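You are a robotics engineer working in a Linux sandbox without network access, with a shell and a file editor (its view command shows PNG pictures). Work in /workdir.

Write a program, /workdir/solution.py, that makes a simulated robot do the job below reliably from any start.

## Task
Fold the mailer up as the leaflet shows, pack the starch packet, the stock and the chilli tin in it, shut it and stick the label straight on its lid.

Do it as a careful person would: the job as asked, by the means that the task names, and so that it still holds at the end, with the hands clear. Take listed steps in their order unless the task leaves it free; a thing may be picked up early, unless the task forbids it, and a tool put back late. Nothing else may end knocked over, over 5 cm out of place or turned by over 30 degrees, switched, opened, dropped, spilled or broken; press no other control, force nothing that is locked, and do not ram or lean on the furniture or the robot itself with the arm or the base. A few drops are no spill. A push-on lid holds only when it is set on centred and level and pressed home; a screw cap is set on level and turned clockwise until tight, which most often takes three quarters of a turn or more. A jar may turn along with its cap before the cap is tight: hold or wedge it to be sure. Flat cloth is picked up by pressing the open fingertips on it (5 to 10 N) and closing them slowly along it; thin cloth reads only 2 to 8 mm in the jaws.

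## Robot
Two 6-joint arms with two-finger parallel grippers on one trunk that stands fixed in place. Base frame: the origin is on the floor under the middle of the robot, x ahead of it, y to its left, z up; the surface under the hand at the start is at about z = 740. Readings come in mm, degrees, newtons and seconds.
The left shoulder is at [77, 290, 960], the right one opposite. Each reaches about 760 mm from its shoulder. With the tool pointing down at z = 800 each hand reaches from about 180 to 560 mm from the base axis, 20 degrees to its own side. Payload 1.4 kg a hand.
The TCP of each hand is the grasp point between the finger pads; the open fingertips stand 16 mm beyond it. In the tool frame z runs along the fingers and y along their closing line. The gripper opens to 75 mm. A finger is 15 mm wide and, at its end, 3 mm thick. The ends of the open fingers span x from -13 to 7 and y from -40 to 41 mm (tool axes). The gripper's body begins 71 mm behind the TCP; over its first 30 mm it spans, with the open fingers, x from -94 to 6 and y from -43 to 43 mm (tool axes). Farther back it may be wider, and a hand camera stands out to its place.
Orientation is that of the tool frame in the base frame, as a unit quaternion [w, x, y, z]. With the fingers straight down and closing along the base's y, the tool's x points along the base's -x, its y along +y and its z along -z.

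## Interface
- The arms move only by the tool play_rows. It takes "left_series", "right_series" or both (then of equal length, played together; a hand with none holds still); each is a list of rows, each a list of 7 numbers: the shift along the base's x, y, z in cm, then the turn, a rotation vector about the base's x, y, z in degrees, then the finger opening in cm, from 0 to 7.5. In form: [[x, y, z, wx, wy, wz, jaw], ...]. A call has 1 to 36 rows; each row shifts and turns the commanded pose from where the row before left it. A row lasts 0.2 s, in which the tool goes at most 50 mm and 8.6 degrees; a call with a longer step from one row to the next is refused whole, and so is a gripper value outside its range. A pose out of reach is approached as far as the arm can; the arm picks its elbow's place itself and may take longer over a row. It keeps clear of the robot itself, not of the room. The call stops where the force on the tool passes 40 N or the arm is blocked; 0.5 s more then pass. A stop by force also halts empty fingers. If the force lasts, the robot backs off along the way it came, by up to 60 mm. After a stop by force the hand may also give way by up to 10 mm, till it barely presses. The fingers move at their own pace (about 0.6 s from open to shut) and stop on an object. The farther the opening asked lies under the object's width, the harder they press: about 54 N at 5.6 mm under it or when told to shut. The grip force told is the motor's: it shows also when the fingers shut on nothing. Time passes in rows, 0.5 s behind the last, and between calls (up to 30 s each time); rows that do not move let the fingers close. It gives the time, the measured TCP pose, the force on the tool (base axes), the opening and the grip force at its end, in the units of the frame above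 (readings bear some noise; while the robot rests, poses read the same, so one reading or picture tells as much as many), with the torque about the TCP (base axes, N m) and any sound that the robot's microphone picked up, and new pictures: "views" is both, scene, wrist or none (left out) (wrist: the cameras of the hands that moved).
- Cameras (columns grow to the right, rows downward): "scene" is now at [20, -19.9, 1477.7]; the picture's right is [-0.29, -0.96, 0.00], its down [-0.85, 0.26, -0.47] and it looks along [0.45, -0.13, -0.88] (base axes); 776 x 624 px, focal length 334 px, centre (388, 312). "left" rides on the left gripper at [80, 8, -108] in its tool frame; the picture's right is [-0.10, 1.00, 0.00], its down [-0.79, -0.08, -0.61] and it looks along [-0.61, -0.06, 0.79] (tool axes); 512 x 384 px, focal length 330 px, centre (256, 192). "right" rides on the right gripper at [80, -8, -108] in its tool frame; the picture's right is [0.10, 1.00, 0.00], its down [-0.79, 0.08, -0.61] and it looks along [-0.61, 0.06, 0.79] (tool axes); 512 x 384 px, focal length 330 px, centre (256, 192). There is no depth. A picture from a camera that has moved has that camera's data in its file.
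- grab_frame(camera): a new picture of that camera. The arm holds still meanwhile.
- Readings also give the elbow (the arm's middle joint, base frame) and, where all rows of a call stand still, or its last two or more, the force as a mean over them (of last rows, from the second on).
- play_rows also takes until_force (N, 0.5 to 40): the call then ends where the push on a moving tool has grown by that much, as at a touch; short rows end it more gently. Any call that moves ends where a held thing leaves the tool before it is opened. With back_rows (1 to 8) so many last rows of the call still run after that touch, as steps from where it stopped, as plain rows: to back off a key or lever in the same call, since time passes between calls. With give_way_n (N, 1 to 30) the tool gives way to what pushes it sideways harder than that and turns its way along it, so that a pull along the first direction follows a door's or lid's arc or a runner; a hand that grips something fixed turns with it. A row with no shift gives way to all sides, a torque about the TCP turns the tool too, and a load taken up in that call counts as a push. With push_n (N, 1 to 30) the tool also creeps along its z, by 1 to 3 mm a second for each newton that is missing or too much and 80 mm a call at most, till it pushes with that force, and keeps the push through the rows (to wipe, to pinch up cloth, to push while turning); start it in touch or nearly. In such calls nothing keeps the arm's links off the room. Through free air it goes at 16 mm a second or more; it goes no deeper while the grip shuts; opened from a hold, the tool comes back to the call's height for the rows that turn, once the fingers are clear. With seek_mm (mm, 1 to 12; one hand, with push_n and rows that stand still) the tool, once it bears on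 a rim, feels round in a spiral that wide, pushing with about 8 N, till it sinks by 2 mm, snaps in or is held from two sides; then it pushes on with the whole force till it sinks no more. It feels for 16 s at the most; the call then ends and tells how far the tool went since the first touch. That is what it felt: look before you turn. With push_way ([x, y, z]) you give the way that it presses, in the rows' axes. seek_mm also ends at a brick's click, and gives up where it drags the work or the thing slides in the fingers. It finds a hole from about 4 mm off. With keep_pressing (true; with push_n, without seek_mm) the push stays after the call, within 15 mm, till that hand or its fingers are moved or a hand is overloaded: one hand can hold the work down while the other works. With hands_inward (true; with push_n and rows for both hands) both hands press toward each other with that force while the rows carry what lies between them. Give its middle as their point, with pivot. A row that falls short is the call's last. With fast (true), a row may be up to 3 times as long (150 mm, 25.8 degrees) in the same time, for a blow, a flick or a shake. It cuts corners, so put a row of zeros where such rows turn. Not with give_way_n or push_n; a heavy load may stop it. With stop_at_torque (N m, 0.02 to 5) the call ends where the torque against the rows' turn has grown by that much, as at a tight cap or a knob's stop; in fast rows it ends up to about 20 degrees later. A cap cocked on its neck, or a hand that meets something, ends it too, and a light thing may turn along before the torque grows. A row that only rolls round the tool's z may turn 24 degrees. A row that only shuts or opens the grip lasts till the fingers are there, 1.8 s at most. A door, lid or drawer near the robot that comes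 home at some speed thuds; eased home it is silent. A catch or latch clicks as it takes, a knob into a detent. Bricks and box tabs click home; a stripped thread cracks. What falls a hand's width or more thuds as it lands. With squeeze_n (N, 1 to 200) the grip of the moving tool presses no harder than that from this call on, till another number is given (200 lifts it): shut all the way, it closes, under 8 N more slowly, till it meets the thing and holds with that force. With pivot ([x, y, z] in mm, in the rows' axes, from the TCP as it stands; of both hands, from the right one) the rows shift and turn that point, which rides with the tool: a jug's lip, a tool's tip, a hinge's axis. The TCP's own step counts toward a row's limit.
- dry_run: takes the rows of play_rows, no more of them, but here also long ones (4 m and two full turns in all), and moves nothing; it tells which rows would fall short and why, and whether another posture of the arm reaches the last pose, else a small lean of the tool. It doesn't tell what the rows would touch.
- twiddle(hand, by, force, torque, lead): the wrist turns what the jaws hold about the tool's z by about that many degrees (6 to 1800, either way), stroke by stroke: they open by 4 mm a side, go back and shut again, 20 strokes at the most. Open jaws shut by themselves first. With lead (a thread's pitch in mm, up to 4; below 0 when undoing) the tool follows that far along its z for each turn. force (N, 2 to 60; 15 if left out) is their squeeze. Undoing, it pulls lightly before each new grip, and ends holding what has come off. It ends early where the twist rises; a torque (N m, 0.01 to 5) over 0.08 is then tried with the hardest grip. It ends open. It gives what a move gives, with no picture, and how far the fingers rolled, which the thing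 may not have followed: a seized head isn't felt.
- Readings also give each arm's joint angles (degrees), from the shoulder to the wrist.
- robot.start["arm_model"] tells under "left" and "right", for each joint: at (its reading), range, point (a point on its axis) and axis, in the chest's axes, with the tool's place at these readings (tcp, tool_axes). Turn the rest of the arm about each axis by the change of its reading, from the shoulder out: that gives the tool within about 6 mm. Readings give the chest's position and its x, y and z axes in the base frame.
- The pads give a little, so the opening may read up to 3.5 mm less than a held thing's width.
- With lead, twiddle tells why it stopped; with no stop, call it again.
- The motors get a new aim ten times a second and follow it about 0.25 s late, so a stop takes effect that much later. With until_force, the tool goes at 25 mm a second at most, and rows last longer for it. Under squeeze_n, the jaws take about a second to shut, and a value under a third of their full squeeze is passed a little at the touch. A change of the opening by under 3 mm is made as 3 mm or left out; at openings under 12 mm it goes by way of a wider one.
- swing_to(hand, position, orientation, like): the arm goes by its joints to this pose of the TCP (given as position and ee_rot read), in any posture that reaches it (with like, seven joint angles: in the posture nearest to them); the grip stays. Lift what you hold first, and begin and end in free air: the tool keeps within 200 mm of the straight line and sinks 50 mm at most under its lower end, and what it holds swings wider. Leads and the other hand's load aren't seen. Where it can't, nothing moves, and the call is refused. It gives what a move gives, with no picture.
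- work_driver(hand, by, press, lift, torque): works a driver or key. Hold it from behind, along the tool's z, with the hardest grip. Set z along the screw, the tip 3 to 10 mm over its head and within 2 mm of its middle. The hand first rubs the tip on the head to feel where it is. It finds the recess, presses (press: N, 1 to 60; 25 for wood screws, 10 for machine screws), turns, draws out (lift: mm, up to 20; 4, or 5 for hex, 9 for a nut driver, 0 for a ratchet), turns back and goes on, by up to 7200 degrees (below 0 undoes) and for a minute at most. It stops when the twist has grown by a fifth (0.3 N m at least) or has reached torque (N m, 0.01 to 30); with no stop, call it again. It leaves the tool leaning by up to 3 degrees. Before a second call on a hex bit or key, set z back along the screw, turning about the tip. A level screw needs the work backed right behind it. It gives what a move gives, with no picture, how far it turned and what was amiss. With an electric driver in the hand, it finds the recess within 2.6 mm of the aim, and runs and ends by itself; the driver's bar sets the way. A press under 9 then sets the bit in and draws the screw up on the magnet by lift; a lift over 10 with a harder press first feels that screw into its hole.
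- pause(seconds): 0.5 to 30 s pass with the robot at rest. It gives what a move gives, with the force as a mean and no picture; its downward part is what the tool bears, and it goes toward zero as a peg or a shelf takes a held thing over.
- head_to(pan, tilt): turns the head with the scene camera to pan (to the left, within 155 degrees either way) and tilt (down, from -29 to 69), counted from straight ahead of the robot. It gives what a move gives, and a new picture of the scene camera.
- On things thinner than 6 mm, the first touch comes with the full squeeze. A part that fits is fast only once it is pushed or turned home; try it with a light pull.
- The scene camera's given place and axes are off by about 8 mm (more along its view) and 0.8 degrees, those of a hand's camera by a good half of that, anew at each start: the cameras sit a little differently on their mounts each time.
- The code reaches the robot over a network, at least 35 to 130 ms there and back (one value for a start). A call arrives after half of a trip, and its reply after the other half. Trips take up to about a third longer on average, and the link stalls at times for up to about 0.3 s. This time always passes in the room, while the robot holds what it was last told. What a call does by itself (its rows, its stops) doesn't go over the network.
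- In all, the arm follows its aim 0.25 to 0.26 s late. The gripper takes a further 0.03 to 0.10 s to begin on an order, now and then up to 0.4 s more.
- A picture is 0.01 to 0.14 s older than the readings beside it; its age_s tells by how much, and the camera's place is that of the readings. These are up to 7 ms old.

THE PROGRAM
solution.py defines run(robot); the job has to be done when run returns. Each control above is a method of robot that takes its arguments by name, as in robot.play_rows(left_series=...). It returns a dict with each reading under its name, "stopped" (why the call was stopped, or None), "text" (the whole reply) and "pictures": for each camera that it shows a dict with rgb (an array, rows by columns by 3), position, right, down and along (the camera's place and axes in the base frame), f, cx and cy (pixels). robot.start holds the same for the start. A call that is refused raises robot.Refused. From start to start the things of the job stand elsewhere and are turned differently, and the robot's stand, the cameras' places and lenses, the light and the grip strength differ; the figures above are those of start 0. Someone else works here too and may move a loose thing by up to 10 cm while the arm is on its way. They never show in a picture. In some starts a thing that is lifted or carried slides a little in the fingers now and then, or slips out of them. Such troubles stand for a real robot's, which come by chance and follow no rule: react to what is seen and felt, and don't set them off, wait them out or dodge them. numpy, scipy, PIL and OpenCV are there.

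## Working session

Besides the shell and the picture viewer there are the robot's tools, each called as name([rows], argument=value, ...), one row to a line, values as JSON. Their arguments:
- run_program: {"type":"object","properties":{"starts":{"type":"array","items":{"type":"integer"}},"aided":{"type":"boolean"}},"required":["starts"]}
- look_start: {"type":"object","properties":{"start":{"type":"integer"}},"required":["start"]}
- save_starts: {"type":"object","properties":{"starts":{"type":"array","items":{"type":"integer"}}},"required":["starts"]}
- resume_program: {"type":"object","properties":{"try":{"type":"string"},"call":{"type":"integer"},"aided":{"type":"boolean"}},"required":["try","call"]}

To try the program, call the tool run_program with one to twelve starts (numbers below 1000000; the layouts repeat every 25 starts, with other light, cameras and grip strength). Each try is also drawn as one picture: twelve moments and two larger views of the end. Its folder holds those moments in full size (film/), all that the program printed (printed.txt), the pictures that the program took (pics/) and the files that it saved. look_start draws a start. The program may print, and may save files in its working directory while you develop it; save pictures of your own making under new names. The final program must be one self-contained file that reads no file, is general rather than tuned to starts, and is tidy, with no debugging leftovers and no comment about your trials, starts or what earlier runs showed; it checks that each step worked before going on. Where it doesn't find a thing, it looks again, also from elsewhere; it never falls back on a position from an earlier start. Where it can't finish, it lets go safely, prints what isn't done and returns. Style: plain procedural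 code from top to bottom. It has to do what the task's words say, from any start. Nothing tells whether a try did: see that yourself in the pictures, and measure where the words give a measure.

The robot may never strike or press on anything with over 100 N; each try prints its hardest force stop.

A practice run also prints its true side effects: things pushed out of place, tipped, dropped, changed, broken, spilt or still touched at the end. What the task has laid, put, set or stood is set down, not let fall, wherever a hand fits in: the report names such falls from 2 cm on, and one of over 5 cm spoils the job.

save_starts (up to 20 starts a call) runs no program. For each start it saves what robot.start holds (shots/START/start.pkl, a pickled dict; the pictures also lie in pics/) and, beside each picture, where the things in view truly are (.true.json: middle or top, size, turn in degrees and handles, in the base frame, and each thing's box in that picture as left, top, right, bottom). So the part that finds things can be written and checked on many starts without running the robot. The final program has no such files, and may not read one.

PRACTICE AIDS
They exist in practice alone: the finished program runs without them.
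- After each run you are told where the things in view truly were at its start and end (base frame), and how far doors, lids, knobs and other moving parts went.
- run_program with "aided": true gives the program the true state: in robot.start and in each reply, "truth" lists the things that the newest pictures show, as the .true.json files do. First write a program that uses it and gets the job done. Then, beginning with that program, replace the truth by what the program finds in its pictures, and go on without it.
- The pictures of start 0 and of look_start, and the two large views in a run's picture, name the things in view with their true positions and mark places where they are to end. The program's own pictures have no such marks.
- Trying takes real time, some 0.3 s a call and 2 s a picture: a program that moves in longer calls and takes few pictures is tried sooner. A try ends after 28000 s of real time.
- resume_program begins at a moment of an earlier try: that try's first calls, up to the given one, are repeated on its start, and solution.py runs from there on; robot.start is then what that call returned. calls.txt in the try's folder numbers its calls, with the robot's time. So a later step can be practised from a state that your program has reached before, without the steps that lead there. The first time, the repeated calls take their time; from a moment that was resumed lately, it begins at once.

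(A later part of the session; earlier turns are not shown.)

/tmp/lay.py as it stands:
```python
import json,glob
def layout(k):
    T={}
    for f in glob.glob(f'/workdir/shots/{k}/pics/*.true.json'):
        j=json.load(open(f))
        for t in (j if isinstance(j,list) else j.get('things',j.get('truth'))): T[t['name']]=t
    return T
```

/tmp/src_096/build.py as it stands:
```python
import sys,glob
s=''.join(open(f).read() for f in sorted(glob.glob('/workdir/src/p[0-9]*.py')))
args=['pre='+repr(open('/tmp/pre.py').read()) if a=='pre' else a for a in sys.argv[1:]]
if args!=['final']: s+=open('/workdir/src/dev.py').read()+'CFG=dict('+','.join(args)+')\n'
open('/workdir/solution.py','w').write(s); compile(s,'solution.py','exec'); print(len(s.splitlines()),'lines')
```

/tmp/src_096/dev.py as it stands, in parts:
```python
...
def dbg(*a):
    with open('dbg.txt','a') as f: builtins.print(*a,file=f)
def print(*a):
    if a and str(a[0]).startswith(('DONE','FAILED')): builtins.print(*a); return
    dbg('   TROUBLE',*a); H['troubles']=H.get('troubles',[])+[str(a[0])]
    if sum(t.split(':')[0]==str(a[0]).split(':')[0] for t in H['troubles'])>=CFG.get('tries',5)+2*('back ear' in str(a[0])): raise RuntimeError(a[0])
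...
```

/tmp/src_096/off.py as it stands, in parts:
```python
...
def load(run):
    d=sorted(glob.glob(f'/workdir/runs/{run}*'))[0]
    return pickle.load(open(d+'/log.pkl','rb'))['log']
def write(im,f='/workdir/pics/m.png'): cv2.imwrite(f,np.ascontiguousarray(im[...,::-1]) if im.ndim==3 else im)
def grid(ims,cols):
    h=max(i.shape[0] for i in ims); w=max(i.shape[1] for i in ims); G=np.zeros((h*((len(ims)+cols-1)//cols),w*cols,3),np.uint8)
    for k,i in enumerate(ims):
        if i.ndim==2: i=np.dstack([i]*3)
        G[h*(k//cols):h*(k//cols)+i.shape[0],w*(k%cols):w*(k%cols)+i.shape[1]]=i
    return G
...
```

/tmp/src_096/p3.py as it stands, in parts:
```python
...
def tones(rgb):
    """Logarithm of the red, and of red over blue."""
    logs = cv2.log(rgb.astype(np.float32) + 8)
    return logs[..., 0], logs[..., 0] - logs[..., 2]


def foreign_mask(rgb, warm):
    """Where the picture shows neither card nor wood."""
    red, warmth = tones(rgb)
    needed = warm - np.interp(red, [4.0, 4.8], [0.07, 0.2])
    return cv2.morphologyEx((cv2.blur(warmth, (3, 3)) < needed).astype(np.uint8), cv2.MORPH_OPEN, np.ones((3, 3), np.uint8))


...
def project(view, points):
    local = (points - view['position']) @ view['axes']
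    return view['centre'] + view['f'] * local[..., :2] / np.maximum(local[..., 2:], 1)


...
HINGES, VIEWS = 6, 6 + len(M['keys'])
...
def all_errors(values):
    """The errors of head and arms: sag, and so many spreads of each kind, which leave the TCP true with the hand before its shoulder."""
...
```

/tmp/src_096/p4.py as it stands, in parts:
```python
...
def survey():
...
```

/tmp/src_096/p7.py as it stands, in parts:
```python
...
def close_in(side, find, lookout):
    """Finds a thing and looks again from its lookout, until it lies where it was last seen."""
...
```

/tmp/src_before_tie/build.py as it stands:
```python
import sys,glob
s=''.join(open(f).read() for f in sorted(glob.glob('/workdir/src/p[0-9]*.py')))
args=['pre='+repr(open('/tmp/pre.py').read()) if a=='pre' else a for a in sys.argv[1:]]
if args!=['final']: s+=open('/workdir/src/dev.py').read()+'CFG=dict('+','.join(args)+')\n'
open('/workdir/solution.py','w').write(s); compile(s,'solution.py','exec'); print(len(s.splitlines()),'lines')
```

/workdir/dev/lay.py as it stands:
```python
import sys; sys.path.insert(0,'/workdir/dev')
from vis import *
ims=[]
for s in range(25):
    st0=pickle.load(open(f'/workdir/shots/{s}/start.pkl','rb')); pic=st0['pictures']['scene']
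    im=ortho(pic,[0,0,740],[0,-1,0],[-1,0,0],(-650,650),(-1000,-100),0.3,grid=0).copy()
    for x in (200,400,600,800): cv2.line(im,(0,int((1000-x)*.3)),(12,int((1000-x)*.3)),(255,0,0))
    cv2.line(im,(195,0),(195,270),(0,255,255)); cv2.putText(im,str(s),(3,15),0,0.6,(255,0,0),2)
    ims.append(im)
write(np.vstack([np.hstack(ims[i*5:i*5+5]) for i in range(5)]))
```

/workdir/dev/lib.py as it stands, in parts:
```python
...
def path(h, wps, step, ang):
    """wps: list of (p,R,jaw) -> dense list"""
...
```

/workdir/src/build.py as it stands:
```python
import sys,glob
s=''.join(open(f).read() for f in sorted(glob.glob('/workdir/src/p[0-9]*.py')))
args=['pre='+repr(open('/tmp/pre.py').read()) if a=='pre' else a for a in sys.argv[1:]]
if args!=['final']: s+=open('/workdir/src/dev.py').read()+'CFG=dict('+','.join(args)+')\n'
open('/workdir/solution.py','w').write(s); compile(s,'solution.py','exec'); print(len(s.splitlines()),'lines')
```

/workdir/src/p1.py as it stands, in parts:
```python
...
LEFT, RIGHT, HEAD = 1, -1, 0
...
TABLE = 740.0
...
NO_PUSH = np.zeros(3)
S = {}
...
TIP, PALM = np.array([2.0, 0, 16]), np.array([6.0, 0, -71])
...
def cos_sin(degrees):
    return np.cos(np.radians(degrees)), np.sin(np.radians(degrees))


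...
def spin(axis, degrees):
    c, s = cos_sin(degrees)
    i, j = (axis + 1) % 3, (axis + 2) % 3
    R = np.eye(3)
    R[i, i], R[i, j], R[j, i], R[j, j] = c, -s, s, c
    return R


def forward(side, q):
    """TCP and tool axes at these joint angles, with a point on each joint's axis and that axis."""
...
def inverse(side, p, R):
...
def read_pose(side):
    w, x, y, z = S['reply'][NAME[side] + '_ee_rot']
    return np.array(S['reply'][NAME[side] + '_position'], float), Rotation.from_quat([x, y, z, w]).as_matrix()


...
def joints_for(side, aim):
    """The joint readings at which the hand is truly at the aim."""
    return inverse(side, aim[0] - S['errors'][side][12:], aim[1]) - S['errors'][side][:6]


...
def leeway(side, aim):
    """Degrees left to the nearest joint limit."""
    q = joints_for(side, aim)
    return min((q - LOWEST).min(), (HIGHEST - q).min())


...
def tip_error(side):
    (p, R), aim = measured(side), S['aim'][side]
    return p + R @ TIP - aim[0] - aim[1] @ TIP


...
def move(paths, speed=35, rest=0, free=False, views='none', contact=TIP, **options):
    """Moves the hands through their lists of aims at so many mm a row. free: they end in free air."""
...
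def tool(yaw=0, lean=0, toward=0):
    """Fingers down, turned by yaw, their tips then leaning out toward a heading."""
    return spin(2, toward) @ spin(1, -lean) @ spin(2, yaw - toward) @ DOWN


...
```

View /workdir/runs/097_start301/film.png

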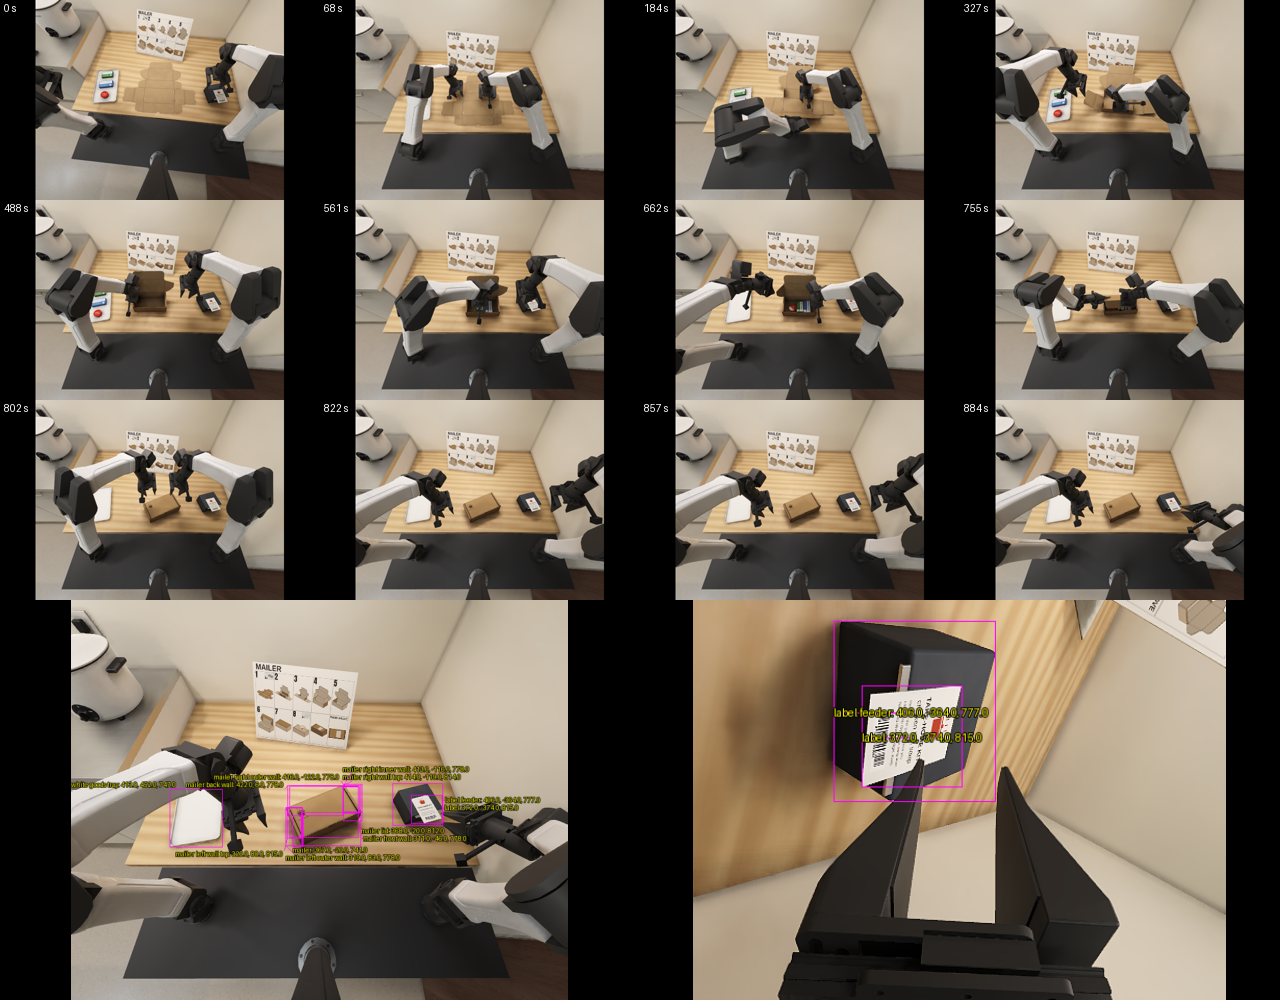

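```bash
cd /workdir; cat src/dev.py; cat /tmp/pre.py; cat src/off.py
```

```text
# ======== dev harness
import os, sys, pickle, copy, glob, builtins, traceback, time
cv2.setNumThreads(1)
np.set_printoptions(precision=1, suppress=True, linewidth=220)
H=dict(n=0,log=[],truth={},seen=[],gauge=None,last={})
TN={'front':'front wall','back':'back wall','lid':'lid','tuck':'tuck flap','outer':'outer wall','top':'wall top','inner':'inner wall','wing':'lid wing'}
def tname(k): return 'mailer '+(TN[k] if isinstance(k,str) else NAME[k[1]]+' '+TN.get(k[0],k[0])) if k!='base' else None
def short(k): return {'front':'FW','back':'BW','lid':'LID','tuck':'TK'}[k] if isinstance(k,str) else NAME[k[1]][0].upper()+{'front ear':'FE','back ear':'BE','outer':'O','top':'T','inner':'I','wing':'W'}[k[0]]
def dbg(*a):
    with open('dbg.txt','a') as f: builtins.print(*a,file=f)
def print(*a):
    if a and str(a[0]).startswith(('DONE','FAILED')): builtins.print(*a); return
    dbg('   TROUBLE',*a); H['troubles']=H.get('troubles',[])+[str(a[0])]
    if sum(t.split(':')[0]==str(a[0]).split(':')[0] for t in H['troubles'])>=CFG.get('tries',5)+2*('back ear' in str(a[0])): raise RuntimeError(a[0])
def snap(): return {k:(v if k=='room' else copy.deepcopy(v)) for k,v in S.items() if k not in('robot','reply')}
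def to_gauge(p,yaw):
    t,e=H['gauge']; d=spin(2,e[2]-t[2])@[p[0]-t[0],p[1]-t[1],0]; return np.array([e[0]+d[0],e[1]+d[1],yaw+e[2]-t[2]])
def true_place():
    m=H['truth']['mailer']; return to_gauge(m['centre'],m['yaw']+90)
def true_angles(): return {k:H['truth'][tname(k)]['now'] for k in M['keys'][1:] if tname(k) in H['truth']}
def status():
    s=''
    if not S['mailer'][0]: return s
    o,A=frame_at(true_place()) if H['gauge'] is not None else mailer_frame()
    for side in HANDS:
        p,R=measured(side); n=NAME[side]; t=A.T@(p+R@TIP-o); e=A.T@tip_error(side)
        q=f"{n[0].upper()}{t.round().astype(int)}e{e.round().astype(int)}F{np.round(S['reply'][n+'_wrist_force']).astype(int)}w{opening(side):.{int(opening(side)<12)}f}{'/%.0f'%S['reply'][n+'_finger_force'] if 5<opening(side)<12 else ''} "
        if side not in H['last'] or np.abs(np.r_[t,opening(side)]-H['last'][side]).max()>2.5 or n+'_series' in H['args']: s+=q; H['last'][side]=np.r_[t,opening(side)]
    if H['gauge'] is not None:
        m=H['truth']['mailer']; s+=f"M{(true_place()-place_of(S['mailer'])).round().astype(int)}"+(f"t{m['tilt']} " if m['tilt'] else ' ')
        for k,v in true_angles().items():
            if abs(v-H['last'].get(k,0))>(0.4 if k[0] in('top','inner','outer') and v>50 else 2.5): s+=f"{short(k)}={v:.{int(k[0] in('top','inner') and v>60)}f} "; H['last'][k]=v
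        for n in ('starch packet','stock','chilli tin','label'):
            if n in H['seen']:
                t=H['truth'][n]; g=to_gauge(t['centre'],t['yaw']+90); c=np.r_[A.T@(np.r_[g[:2],t['centre'][2]]-o),g[2]-true_place()[2],t['tilt']]
                w=np.r_[t['centre'],t['yaw'],t['tilt']]
                if np.abs(w-H['last'].setdefault(n,w)).max()>2: s+=f"{n[:3]}{c.round().astype(int)} "; H['last'][n]=w
    return ' '.join(s.replace('[ ','[').split()).replace('[ ','[')
class Wrap:
    def __init__(s,r): s.r=r; s.start=r.start; s.Refused=r.Refused
    def __getattr__(s,n):
        f=getattr(s.r,n)
        def g(**k):
            fr=[x for x in traceback.extract_stack()[:-1] if x.name not in('move','<lambda>','run','g','attempt')]; where='/'.join(x.name for x in fr[-2:] if x.filename==fr[-1].filename)+f':{fr[-1].lineno}'
            if n=='play_rows' and k.get('views')=='none' and any(w in where for w in CFG.get('pics',())): k['views']=CFG.get('pic_kind','wrist')
            r=f(**k); H['n']+=1; H['args']=k
            for t in r.get('truth',[]): H['truth'][t['name']]=t
            H['seen']=[t['name'] for t in r.get('truth',[])]
            H['log'].append({'n':H['n'],'r':dict(r),'call':n,'where':where,'aim':copy.deepcopy(S['aim'])}); S['reply']=r
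            dbg(f"#{H['n']} {where} {status()}")
            if r.get('stopped'): dbg("   STOPPED",r['stopped'])
            for key in r:
                if key not in('stopped','text','time','truth','pictures') and not key.startswith(('left_','right_','chest','head','stop')) and 'joints allow' not in key: dbg("   >>",key,r[key])
            return r
        return g
marks=[]
def mark(name): marks.append(dict(step=name,time=S['reply']['time'],S=snap(),H=copy.deepcopy({k:H[k] for k in('n','truth','gauge')})))
real_move=move
def move(*a,**k):
    if not marks or marks[-1]['time']!=S['reply']['time']: mark(marks[-1]['step'] if marks else '')
    return real_move(*a,**k)
real_observe=observe
def observe(*a,**k):
    before=snap(); t0=time.process_time(); q=real_observe(*a,**k); e=H['log'][-1]; e['observe']=dict(S=before,a=a,k=k,x=S['mailer'].copy())
    qq=supported_share([edge_view(v) for v in fresh_views()],np.r_[S['mailer'],np.zeros(6*len(fresh_views()))])
    if H['gauge'] is None: dbg(f'   see q={qq:.2f}',place_of(S['mailer'])); return q
    d=place_of(S['mailer'])-true_place(); T=true_angles(); bad={k:angle(k)-v for k,v in T.items() if abs(angle(k)-v)>5 and tname(k) in H['seen']}
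    e['observe'].update(place=true_place(),angles={k:v for k,v in T.items() if tname(k) in H['seen']},tilt=H['truth']['mailer']['tilt'])
    wrong=(np.abs(d)>[6,6,2.5]).any() or any(abs(v)>12 for v in bad.values())
    dbg(f"   {'VISION BAD' if wrong else 'see'} q={qq:.2f} at {place_of(S['mailer']).round()} err{d} "+' '.join(f'{short(k)}{v:+.0f}' for k,v in bad.items())+f' {time.process_time()-t0:.1f}s')
    if wrong and CFG.get('override',True):
        S['mailer'][[0,1,5]]=true_place()
        for k in bad: S['mailer'][slot(k)]=T[k]
    return q
def run(robot):
    w=Wrap(robot); begin(w); first=([n for n,*_ in STEPS]+['end']).index(CFG.get('first',STEPS[0][0]))
    for t in robot.start.get('truth',[]): H['truth'][t['name']]=t
    if robot.start['time']>0:
        start=os.getcwd().split('_start')[-1]; found=None
        for f in sorted(glob.glob(f'/workdir/runs/*_start{start}/marks.pkl'),reverse=True):
            found=found or next((m for m in pickle.load(open(f,'rb'))[::-1] if abs(m['time']-robot.start['time'])<.06),None)
        S.update(found['S']); H.update(found['H']); first=([n for n,*_ in STEPS]+['end']).index(CFG.get('first',found['step'])); w.start=robot.start
        for k,v in found['S'].items(): S[k]=v
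    result='DONE'; name=''
    try:
        if 'pre' in CFG: name='pre'; dbg('=== pre'); exec(CFG['pre'],globals())
        for name,step,loose in STEPS[first:]:
            mark(name)
            if name==CFG.get('until'): break
            dbg(f"=== {name}: call {H['n']} t={S['reply']['time']}"); require(attempt(name,step,loose),'gave up')
            if name=='find the blank' and 'mailer' in H['truth']:
                m=H['truth']['mailer']; H['gauge']=np.array([*m['centre'][:2],m['yaw']+90]),place_of(S['mailer']); dbg('   gauge',H['gauge'][1]-H['gauge'][0],S['errors'][1],S['errors'][2])
        mark(name if name==CFG.get('until') else 'end')
    except Exception as e:
        result=f'FAILED {name}: {e!r}'; dbg(traceback.format_exc() if not isinstance(e,(Trouble,RuntimeError)) else '')
        try: w.play_rows(left_series=[[0]*6+[S['aim'][1][2]/10]],right_series=[[0]*6+[S['aim'][-1][2]/10]],views='both')
        except Exception: pass
    finally:
        dbg('RESULT',result); print(result)
        pickle.dump({'log':H['log'],'gauge':H['gauge'],'S':snap()},open('log.pkl','wb')); pickle.dump(marks,open('marks.pkl','wb'))
N=pickle.load(open('/workdir/newerr.pkl','rb')); S['errors']=N[os.getcwd()[-3:]][0]; S['mailer'][[0,1,5]]=N[os.getcwd()[-3:]][1]; S['mailer'][2]=TABLE
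S['warm']=pickle.load(open('/workdir/runs/083_start'+os.getcwd()[-3:]+'/log.pkl','rb'))['S']['warm']
for s in HANDS: rebase(s,72)
F=frame_at([0,0,0])
move({RIGHT:[pose(RIGHT,[290,395,250],tool(0,10),75,frame=F)]})
def within_reach(side,aim,*a,**k): return aim
for j3 in (75,55,45,38,32,27,22,45,75):
    aim=next(a for a in (pose(LEFT,[x,S['mailer'][1]+150,110],spin(1,-8)@tool(-90,15,-90),72,frame=F) for x in range(350,700,2)) if joints_for(LEFT,a)[2]<j3)
    for k in range(3):
        move({LEFT:[aim]},rest=2*k,free=True,views='wrist'); v=plain_view(LEFT); s=sight_blank(v,np.repeat([18,5],3)); o,A=mailer_frame()
        dbg('   J3',j3,S['reply']['left_joint angles'],s and turn_of(A@s['axes']@v['axes'].T),s and o+A@s['pivot']-v['pivot'])
"""offline helpers: exec the parts into this module"""
import os; os.environ['OMP_NUM_THREADS']='1'
import sys,glob,pickle,time
for f in sorted(glob.glob('/workdir/src/p[0-9]*.py')): exec(compile(open(f).read(),f,'exec'))
cv2.setNumThreads(1)
np.set_printoptions(precision=1,suppress=True,linewidth=200)
def load(run):
    d=sorted(glob.glob(f'/workdir/runs/{run}*'))[0]
    return pickle.load(open(d+'/log.pkl','rb'))['log']
def write(im,f='/workdir/pics/m.png'): cv2.imwrite(f,np.ascontiguousarray(im[...,::-1]) if im.ndim==3 else im)
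def grid(ims,cols):
    h=max(i.shape[0] for i in ims); w=max(i.shape[1] for i in ims); G=np.zeros((h*((len(ims)+cols-1)//cols),w*cols,3),np.uint8)
    for k,i in enumerate(ims):
        if i.ndim==2: i=np.dstack([i]*3)
        G[h*(k//cols):h*(k//cols)+i.shape[0],w*(k%cols):w*(k%cols)+i.shape[1]]=i
    return G
def overlay(views,x,scale=2,text=''):
    ims=[]
    for v,e in zip(views,model_edges(views,x)):
        k=scale if v['camera'] else scale*1.2
        im=cv2.resize(v['rgb'],None,fx=k,fy=k,interpolation=cv2.INTER_CUBIC); im=(255*(im/255.)**.7).astype(np.uint8)
        sc=lookup(v['fine'],e['bins'],e['pixels'])
        for p,n,s in zip(e['pixels'],e['normals'],sc):
            c=(0,255,0) if s>.05 else (90,90,255) if s==0 else (255,0,0); d=np.array([-n[1],n[0]])*1.2; q=(p+.5)*k-.5
            cv2.line(im,tuple(((q-d)*16).astype(int)),tuple(((q+d)*16).astype(int)),c,1,cv2.LINE_AA,4)
        if not v['camera'] and len(e['pixels']):
            c=np.clip(((e['pixels'].min(0)+e['pixels'].max(0))/2*k-[128*scale,96*scale]).astype(int),0,None); im=im[c[1]:c[1]+int(192*scale),c[0]:c[0]+int(256*scale)]
        else: im=im[::-1,::-1]
        im=np.ascontiguousarray(im); cv2.putText(im,text+NAME[v['camera']][0],(2,12),0,.45,(255,255,0),1); ims.append(im)
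    return ims
```

```bash
cd /workdir; cat > /tmp/w1.py <<'E'
import sys; sys.path.insert(0,'/workdir/src'); sys.path.insert(0,'/tmp')
from off import *
from lay import *
import json
from PIL import Image
ims=[]
for d in sorted(glob.glob('/workdir/runs/097_*')):
    f=sorted(glob.glob(d+'/pics/*_scene.json')); js=[json.load(open(x)) for x in f[:4]]
    f=f[1]; j=json.load(open(f)); rgb=np.array(Image.open(f[:-4]+'png').convert('RGB'))
    if d.endswith('300'): print(f,j)
    g=lambda *ks: next(j[k] for k in ks if k in j)
    view=dict(position=np.array(j['position'],float),axes=np.array([j['right'],j['down'],j['along']],float).T,f=j['f'],centre=np.array([j['cx'],j['cy']])-.5)
    columns, rows = project(view, np.mgrid[320:600:8, -150:150:8, TABLE:TABLE + 1].reshape(3, -1).T).astype(int).T
    warm=np.median(tones(rgb)[1][rows,columns])
    cells = np.moveaxis(np.mgrid[0:1000:4, -700:700:4, TABLE:TABLE + 1][..., 0], 0, -1); px=project(view,cells).astype(np.float32)
    taken=cv2.remap(foreign_mask(rgb,warm),px,None,cv2.INTER_NEAREST); top=cv2.remap(rgb,px,None,cv2.INTER_LINEAR)
    edge=np.percentile(4*(taken[120:190]==0).argmax(1)-700,20)
    top[taken>0]=top[taken>0]*[.6,.6,1]
    top=np.ascontiguousarray(top[25:230,:150][::-1,::-1]); top=cv2.resize(top,None,fx=1.6,fy=1.6)
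    for y in (-500,-550,-600,-650): cv2.line(top,(int((149-(y+700)/4)*1.6),0),(int((149-(y+700)/4)*1.6),14),(255,0,0),1)
    cv2.putText(top,f'{d[-3:]} {edge:.0f}',(2,30),0,.5,(255,0,0),2); ims.append(top)
write(grid(ims,6))
E
python3 /tmp/w1.py
```

```text
/workdir/runs/097_start300/pics/002_scene.json {'position': [26.0, -0.1, 1480.6], 'right': [-0.0008, -1.0, 0.0], 'down': [-0.8654, 0.0007, -0.5012], 'along': [0.5012, -0.0004, -0.8654], 'f': 402.2, 'cx': 388.0, 'cy': 312.0, 'age_s': 0.104}
```

View /workdir/pics/m.png

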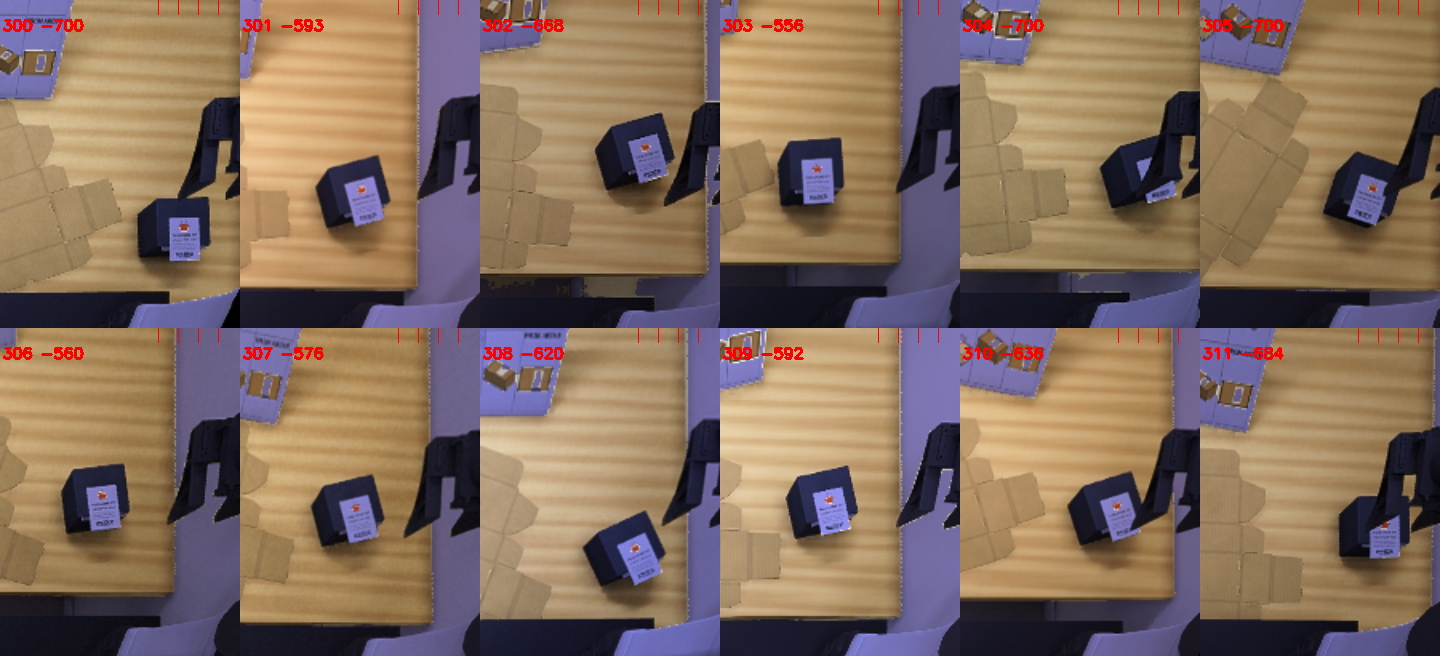

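```bash
cd /workdir; cat > /tmp/w2.py <<'E'
import sys; sys.path.insert(0,'/workdir/src'); sys.path.insert(0,'/tmp')
from off import *
from lay import *
rooms=pickle.load(open('/tmp/rooms.pkl','rb'))
for d in glob.glob('/workdir/runs/096_*'): rooms[int(d[-3:])%25]=pickle.load(open(d+'/log.pkl','rb'))['S']['room']
pickle.dump(rooms,open('/tmp/rooms.pkl','wb'))
S.update(errors=all_errors(np.zeros(45)),mailer=np.zeros(VIEWS),tries=0,aim={}); S['mailer'][[0,1,2,5]]=368,-20,TABLE,28
def aim(label, along, up, jaw, lean, slant=0):
    R = spin(2, label[1] + slant) @ tool(-90, lean)
    return label[0] + spin(2, label[1]) @ [along, 0, up] - R @ (TIP - [0, jaw / 2, 0]), R, jaw, NO_PUSH
LAB={8:([303,-432,815],-66)}
def lab(k):
    T=layout(k); c,y=LAB[k] if k in LAB else (T['label']['centre'],T['label']['yaw']); return np.array(c,float),y+90
if __name__=='__main__':
  for k in range(25):
    try: label=lab(k)
    except KeyError: print(k,'?'); continue
    table_edge = np.percentile(4 * (rooms[k][120:190] > 0).argmax(1) - 700, 20) if k in rooms else np.nan
    def ease(way):
        outermost = forward(RIGHT, joints_for(RIGHT, aim(label, -66, -10, 0, *way)))[2][:, 1].min()
        return min(0, leeway(RIGHT, aim(label, -45, 0, 0, *way)) - 4, (outermost - table_edge - 76) / 3)
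    way = max(((55, 0), (50, 0), (45, 0), (45, -8), (45, 8), (42, -14), (42, 14), (38, 14)), key=ease)
    c,s=cos_sin(way[0]); depth=5+12.5*c/s; jaw=(depth+14)/s
    a=aim(label,-66,-depth,jaw,*way); q=joints_for(RIGHT,a); P=forward(RIGHT,q)[2]
    print(k,label[0][:2],label[1],'edge %.0f'%table_edge,way,'ease %.1f'%ease(way),'q',q.round().astype(int),'elb',P[2].round().astype(int),'j4',P[3].round().astype(int),'wr',P[4].round().astype(int),'gap %.0f'%(P[:,1].min()-table_edge),'FAIL'*(k in(1,8,10))+'bad'*(k in (2,4)))
E
python3 /tmp/w2.py | sed 's/  */ /g'
```

```text
0 [ 290. -497.] 2.0 edge -696 (55, 0) ease 0.0 q [-84 20 141 14 35 6] elb [ 71 -409 1208] j4 [ 84 -544 996] wr [ 85 -550 922] gap 146 
1 [ 372. -374.] 15.0 edge -553 (55, 0) ease 0.0 q [-54 12 157 -16 40 34] elb [ 103 -360 1218] j4 [ 165 -445 989] wr [ 185 -472 923] gap 81 FAIL
2 [ 483. -454.] 15.0 edge -645 (55, 0) ease 0.0 q [-47 31 127 -11 44 43] elb [ 166 -413 1186] j4 [ 268 -522 983] wr [ 296 -551 921] gap 93 bad
3 [ 405. -308.] 4.0 edge -556 (45, 0) ease 0.0 q [-21 -1 167 -27 73 72] elb [ 73 -305 1224] j4 [ 184 -348 1001] wr [ 230 -366 946] gap 190 
4 [ 427. -525.] 16.0 edge -700 (45, 0) ease 0.0 q [-57 34 110 20 47 23] elb [ 152 -441 1178] j4 [ 256 -602 1014] wr [ 267 -619 943] gap 81 bad
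5 [ 375. -459.] -18.0 edge -672 (50, 0) ease 0.0 q [-51 5 168 -37 66 68] elb [ 86 -332 1223] j4 [ 144 -403 988] wr [ 177 -443 935] gap 229 
6 [ 415. -334.] 7.0 edge -552 (55, 0) ease 0.0 q [-34 12 168 -47 58 64] elb [ 121 -340 1218] j4 [ 172 -374 974] wr [ 217 -404 923] gap 148 
7 [ 415. -372.] 14.0 edge -616 (55, 0) ease 0.0 q [-45 16 155 -26 45 46] elb [ 125 -365 1214] j4 [ 196 -436 982] wr [ 226 -466 923] gap 150 
8 [ 303. -432.] 24 edge -608 (42, -14) ease 0.0 q [-68 10 144 16 49 15] elb [ 85 -363 1219] j4 [ 143 -511 1024] wr [ 148 -523 951] gap 85 FAIL
9 [ 417. -340.] 12.0 edge -570 (55, 0) ease 0.0 q [-38 13 162 -38 51 56] elb [ 123 -349 1217] j4 [ 186 -397 978] wr [ 226 -427 923] gap 142 
10 [ 410. -459.] 18.0 edge -656 (55, 0) ease 0.0 q [-58 27 130 4 37 24] elb [ 135 -419 1194] j4 [ 215 -546 991] wr [ 228 -566 922] gap 90 FAIL
11 [ 364. -520.] 1.0 edge -700 (55, 0) ease 0.0 q [-70 23 139 -6 39 31] elb [ 102 -415 1203] j4 [ 148 -541 989] wr [ 158 -570 922] gap 130 
12 [ 334. -302.] 3.0 edge -552 (42, 14) ease 0.0 q [-33 -15 170 -5 59 49] elb [ 21 -275 1215] j4 [ 152 -360 1017] wr [ 183 -379 953] gap 173 
13 [ 488. -295.] -13.0 edge -642 (55, 0) ease 0.0 q [ 2 17 163 -54 102 99] elb [ 159 -296 1212] j4 [ 218 -294 967] wr [ 278 -292 923] gap 342 
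14 [ 460. -298.] 36.0 edge -505 (42, -14) ease 0.0 q [-24 17 138 -7 61 53] elb [ 150 -340 1212] j4 [ 293 -402 1013] wr [ 328 -418 950] gap 87 
15 [ 435. -371.] -5.0 edge -552 (55, 0) ease 0.0 q [-31 14 168 -54 69 75] elb [ 132 -343 1216] j4 [ 177 -369 969] wr [ 226 -398 923] gap 154 
16 [ 351. -449.] -26.0 edge -652 (45, 8) ease 0.0 q [-50 -5 169 -24 68 67] elb [ 59 -299 1223] j4 [ 139 -393 1003] wr [ 170 -429 946] gap 223 
17 [ 376. -357.] 17.0 edge -620 (55, 0) ease 0.0 q [-51 11 159 -18 41 36] elb [ 105 -355 1219] j4 [ 170 -434 988] wr [ 193 -461 923] gap 159 
18 [ 349. -400.] 2.0 edge -652 (55, 0) ease 0.0 q [-61 6 167 -26 43 41] elb [ 83 -342 1222] j4 [ 126 -419 986] wr [ 145 -453 924] gap 199 
19 [ 409. -362.] -11.0 edge -589 (45, 0) ease 0.0 q [-24 -2 168 -30 81 81] elb [ 72 -305 1224] j4 [ 178 -352 999] wr [ 225 -372 946] gap 217 
20 [ 332. -421.] 14.0 edge -652 (55, 0) ease 0.0 q [-69 16 148 7 36 12] elb [ 93 -386 1214] j4 [ 138 -504 995] wr [ 143 -516 923] gap 136 
21 [ 344. -311.] 17.0 edge -556 (50, 0) ease 0.0 q [-45 -3 169 -15 48 40] elb [ 63 -303 1223] j4 [ 147 -386 1000] wr [ 173 -411 936] gap 145 
22 [ 342. -419.] 4.0 edge -700 (55, 0) ease 0.0 q [-66 9 161 -15 40 32] elb [ 85 -357 1220] j4 [ 127 -451 990] wr [ 139 -479 923] gap 221 
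23 [ 359. -351.] 13.0 edge -552 (55, 0) ease 0.0 q [-53 6 166 -22 42 38] elb [ 90 -339 1222] j4 [ 146 -413 987] wr [ 169 -442 923] gap 110 
24 [ 352. -352.] 30.0 edge -552 (42, -14) ease 0.0 q [-47 4 153 1 53 35] elb [ 87 -328 1223] j4 [ 189 -438 1020] wr [ 208 -458 952] gap 94 
```

```bash
cd /workdir; cat > /tmp/w3.py <<'E'
import sys; sys.path.insert(0,'/tmp')
from w2 import *
E={}
for d in sorted(glob.glob('/workdir/runs/09[56]_*')+glob.glob('/workdir/runs/08[2-9]_*')):
    try: r=pickle.load(open(d+'/log.pkl','rb'))['S']['room']
    except Exception: continue
    k=int(d.split('start')[1])%25
    t=np.c_[r[120:190,65::-1]<0,np.ones(70,bool)]
    E.setdefault(k,[]).append(np.percentile(-440-4*t.argmax(1),30))
for k in sorted(E):
    label=lab(k); e=np.median(E[k]); s=''
    for way in ((55,0),(50,0),(45,0),(45,-8),(42,-14),(38,-14),(42,-22),(38,-22),(42,-30)):
        a=aim(label,-66,-10,0,*way); P=forward(RIGHT,joints_for(RIGHT,a))[2]
        s+=f" {P[:,1].min()-e:3.0f}/{leeway(RIGHT,aim(label,-45,0,0,*way)):<3.0f}"
    print(f'{k:2d} {label[1]:3.0f}',s,np.unique(np.round(E[k])).astype(int))
E
python3 /tmp/w3.py
```

```text
 0   2  144/31  144/31  144/32  162/26  175/22  173/24  193/17  190/19  211/11  [-697 -694 -652]
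 1  15   82/16   84/18   87/21  103/15  117/13  117/16  134/9   133/12  152/5   [-556]
 2  15   85/41   87/45   90/49  106/47  119/45  120/48  137/40  136/44  155/36  [-646 -630]
 3   4  192/-1  192/3   193/7   211/4   224/6   223/10  243/5   240/9   260/6   [-560]
 4  16   53/34   55/39   58/44   74/46   88/52   88/55  105/46  104/49  123/40  [-704 -658]
 5 -18  172/3   169/7   165/11  185/7   195/8   190/12  213/7   207/11  230/7   [-657 -609 -608]
 6   7  151/7   152/10  153/14  171/10  184/10  183/14  202/8   199/12  220/7   [-556]
 7  14  128/19  130/22  132/25  149/20  162/19  162/22  180/15  178/18  198/12  [-596]
 8  24   26/31   36/36   45/38   67/32   80/28   82/29   96/22   97/23  114/16  [-608 -604]
 9  12  117/12  119/15  121/19  138/14  151/14  151/17  169/11  167/15  187/9   [-552 -540]
10  18   68/34   71/39   74/44   90/40  103/37  104/40  120/31  120/34  138/26  [-637]
11   1  105/34  105/37  105/39  123/32  135/30  133/33  154/25  150/28  172/21  [-700 -649]
12   3  159/-15 190/-10 190/-6  209/-9  222/-7  220/-3  240/-7  237/-4  222/-6  [-556 -548]
13 -13  208/13  208/16  208/19  208/9   208/1   208/1   208/-9  208/-10 208/-21 [-508 -504 -500]
14  36   47/38   53/40   59/43   71/36   84/34   87/37   98/29  100/33  113/25  [-508]
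15  -5  155/7   154/11  153/15  172/12  184/13  181/17  202/13  198/16  220/8   [-552]
16 -26  245/-7  241/-3  236/2   255/-1  265/1   258/5   282/1   274/5   297/-0  [-641 -637]
17  17  152/15  155/17  158/20  174/14  187/12  188/15  205/8   204/11  223/4   [-616]
18   2  196/6   196/9   196/12  214/6   227/5   225/9   245/2   242/6   264/-1  [-649]
19 -11  203/-2  201/2   199/6   218/4   230/7   225/11  248/7   242/9   265/-3  [-584 -552]
20  14  137/24  139/25  142/27  158/20  172/17  172/20  189/12  188/15  207/7   [-676 -634]
21  17  134/2   137/4   140/7   156/2   170/1   170/4   187/-3  186/1   205/-5  [-560 -552]
22   4  187/12  188/15  188/17  206/11  219/9   217/13  237/5   234/9   256/2   [-667]
23  13  108/7   110/10  112/13  129/7   142/6   142/9   160/2   158/6   178/-1  [-556 -548]
24  30   53/27   57/28   63/29   76/22   89/19   92/21  104/13  106/16  121/8   [-552]
```

```bash
cd /workdir; cat > /tmp/pre.py <<'E'
survey()
def aim(label, along, up, jaw, lean, slant=0):
    R = spin(2, label[1] + slant) @ tool(-90, lean)
    return label[0] + spin(2, label[1]) @ [along, 0, up] - R @ (TIP - [0, jaw / 2, 0]), R, jaw, NO_PUSH
label = close_in(RIGHT, find_label, lambda label: aim(label, -92, 40, 72, 25,-10))
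t=np.c_[S['room'][120:190,65::-1]<0,np.ones(70,bool)]; edge=np.percentile(-440-4*t.argmax(1),30)
dbg('   WAY label',label,edge)
for way in ((42,-30),(42,-22),(42,-14),(45,-8),(42,0),(55,0)):
    c, s = cos_sin(way[0]); depth = 5 + 12.5 * c / s; jaw = (depth + 14) / s
    try:
        move({RIGHT: [aim(label, -80, 14, jaw, *way), aim(label, -66, -depth, jaw, *way)]}, 15, rest=2); res='ok'
    except Trouble as e: res=str(e)[:70]
    a=aim(label,-66,-10,0,*way); P=forward(RIGHT,joints_for(RIGHT,a))[2]
    dbg('   WAY',way,'gap %.0f'%(P[:,1].min()-edge),'now',(forward(RIGHT,inverse(RIGHT,*read_pose(RIGHT)))[2][3:5,1]-edge).round(),tip_error(RIGHT).round(),np.round(S['reply']['right_wrist_force']),res)
    move({RIGHT: [aim(label, -80, 14, jaw, 42,-22)]},15)
    if res!='ok': break
E
python3 src/build.py pre "first='end'"
```

```text
1879 lines
```

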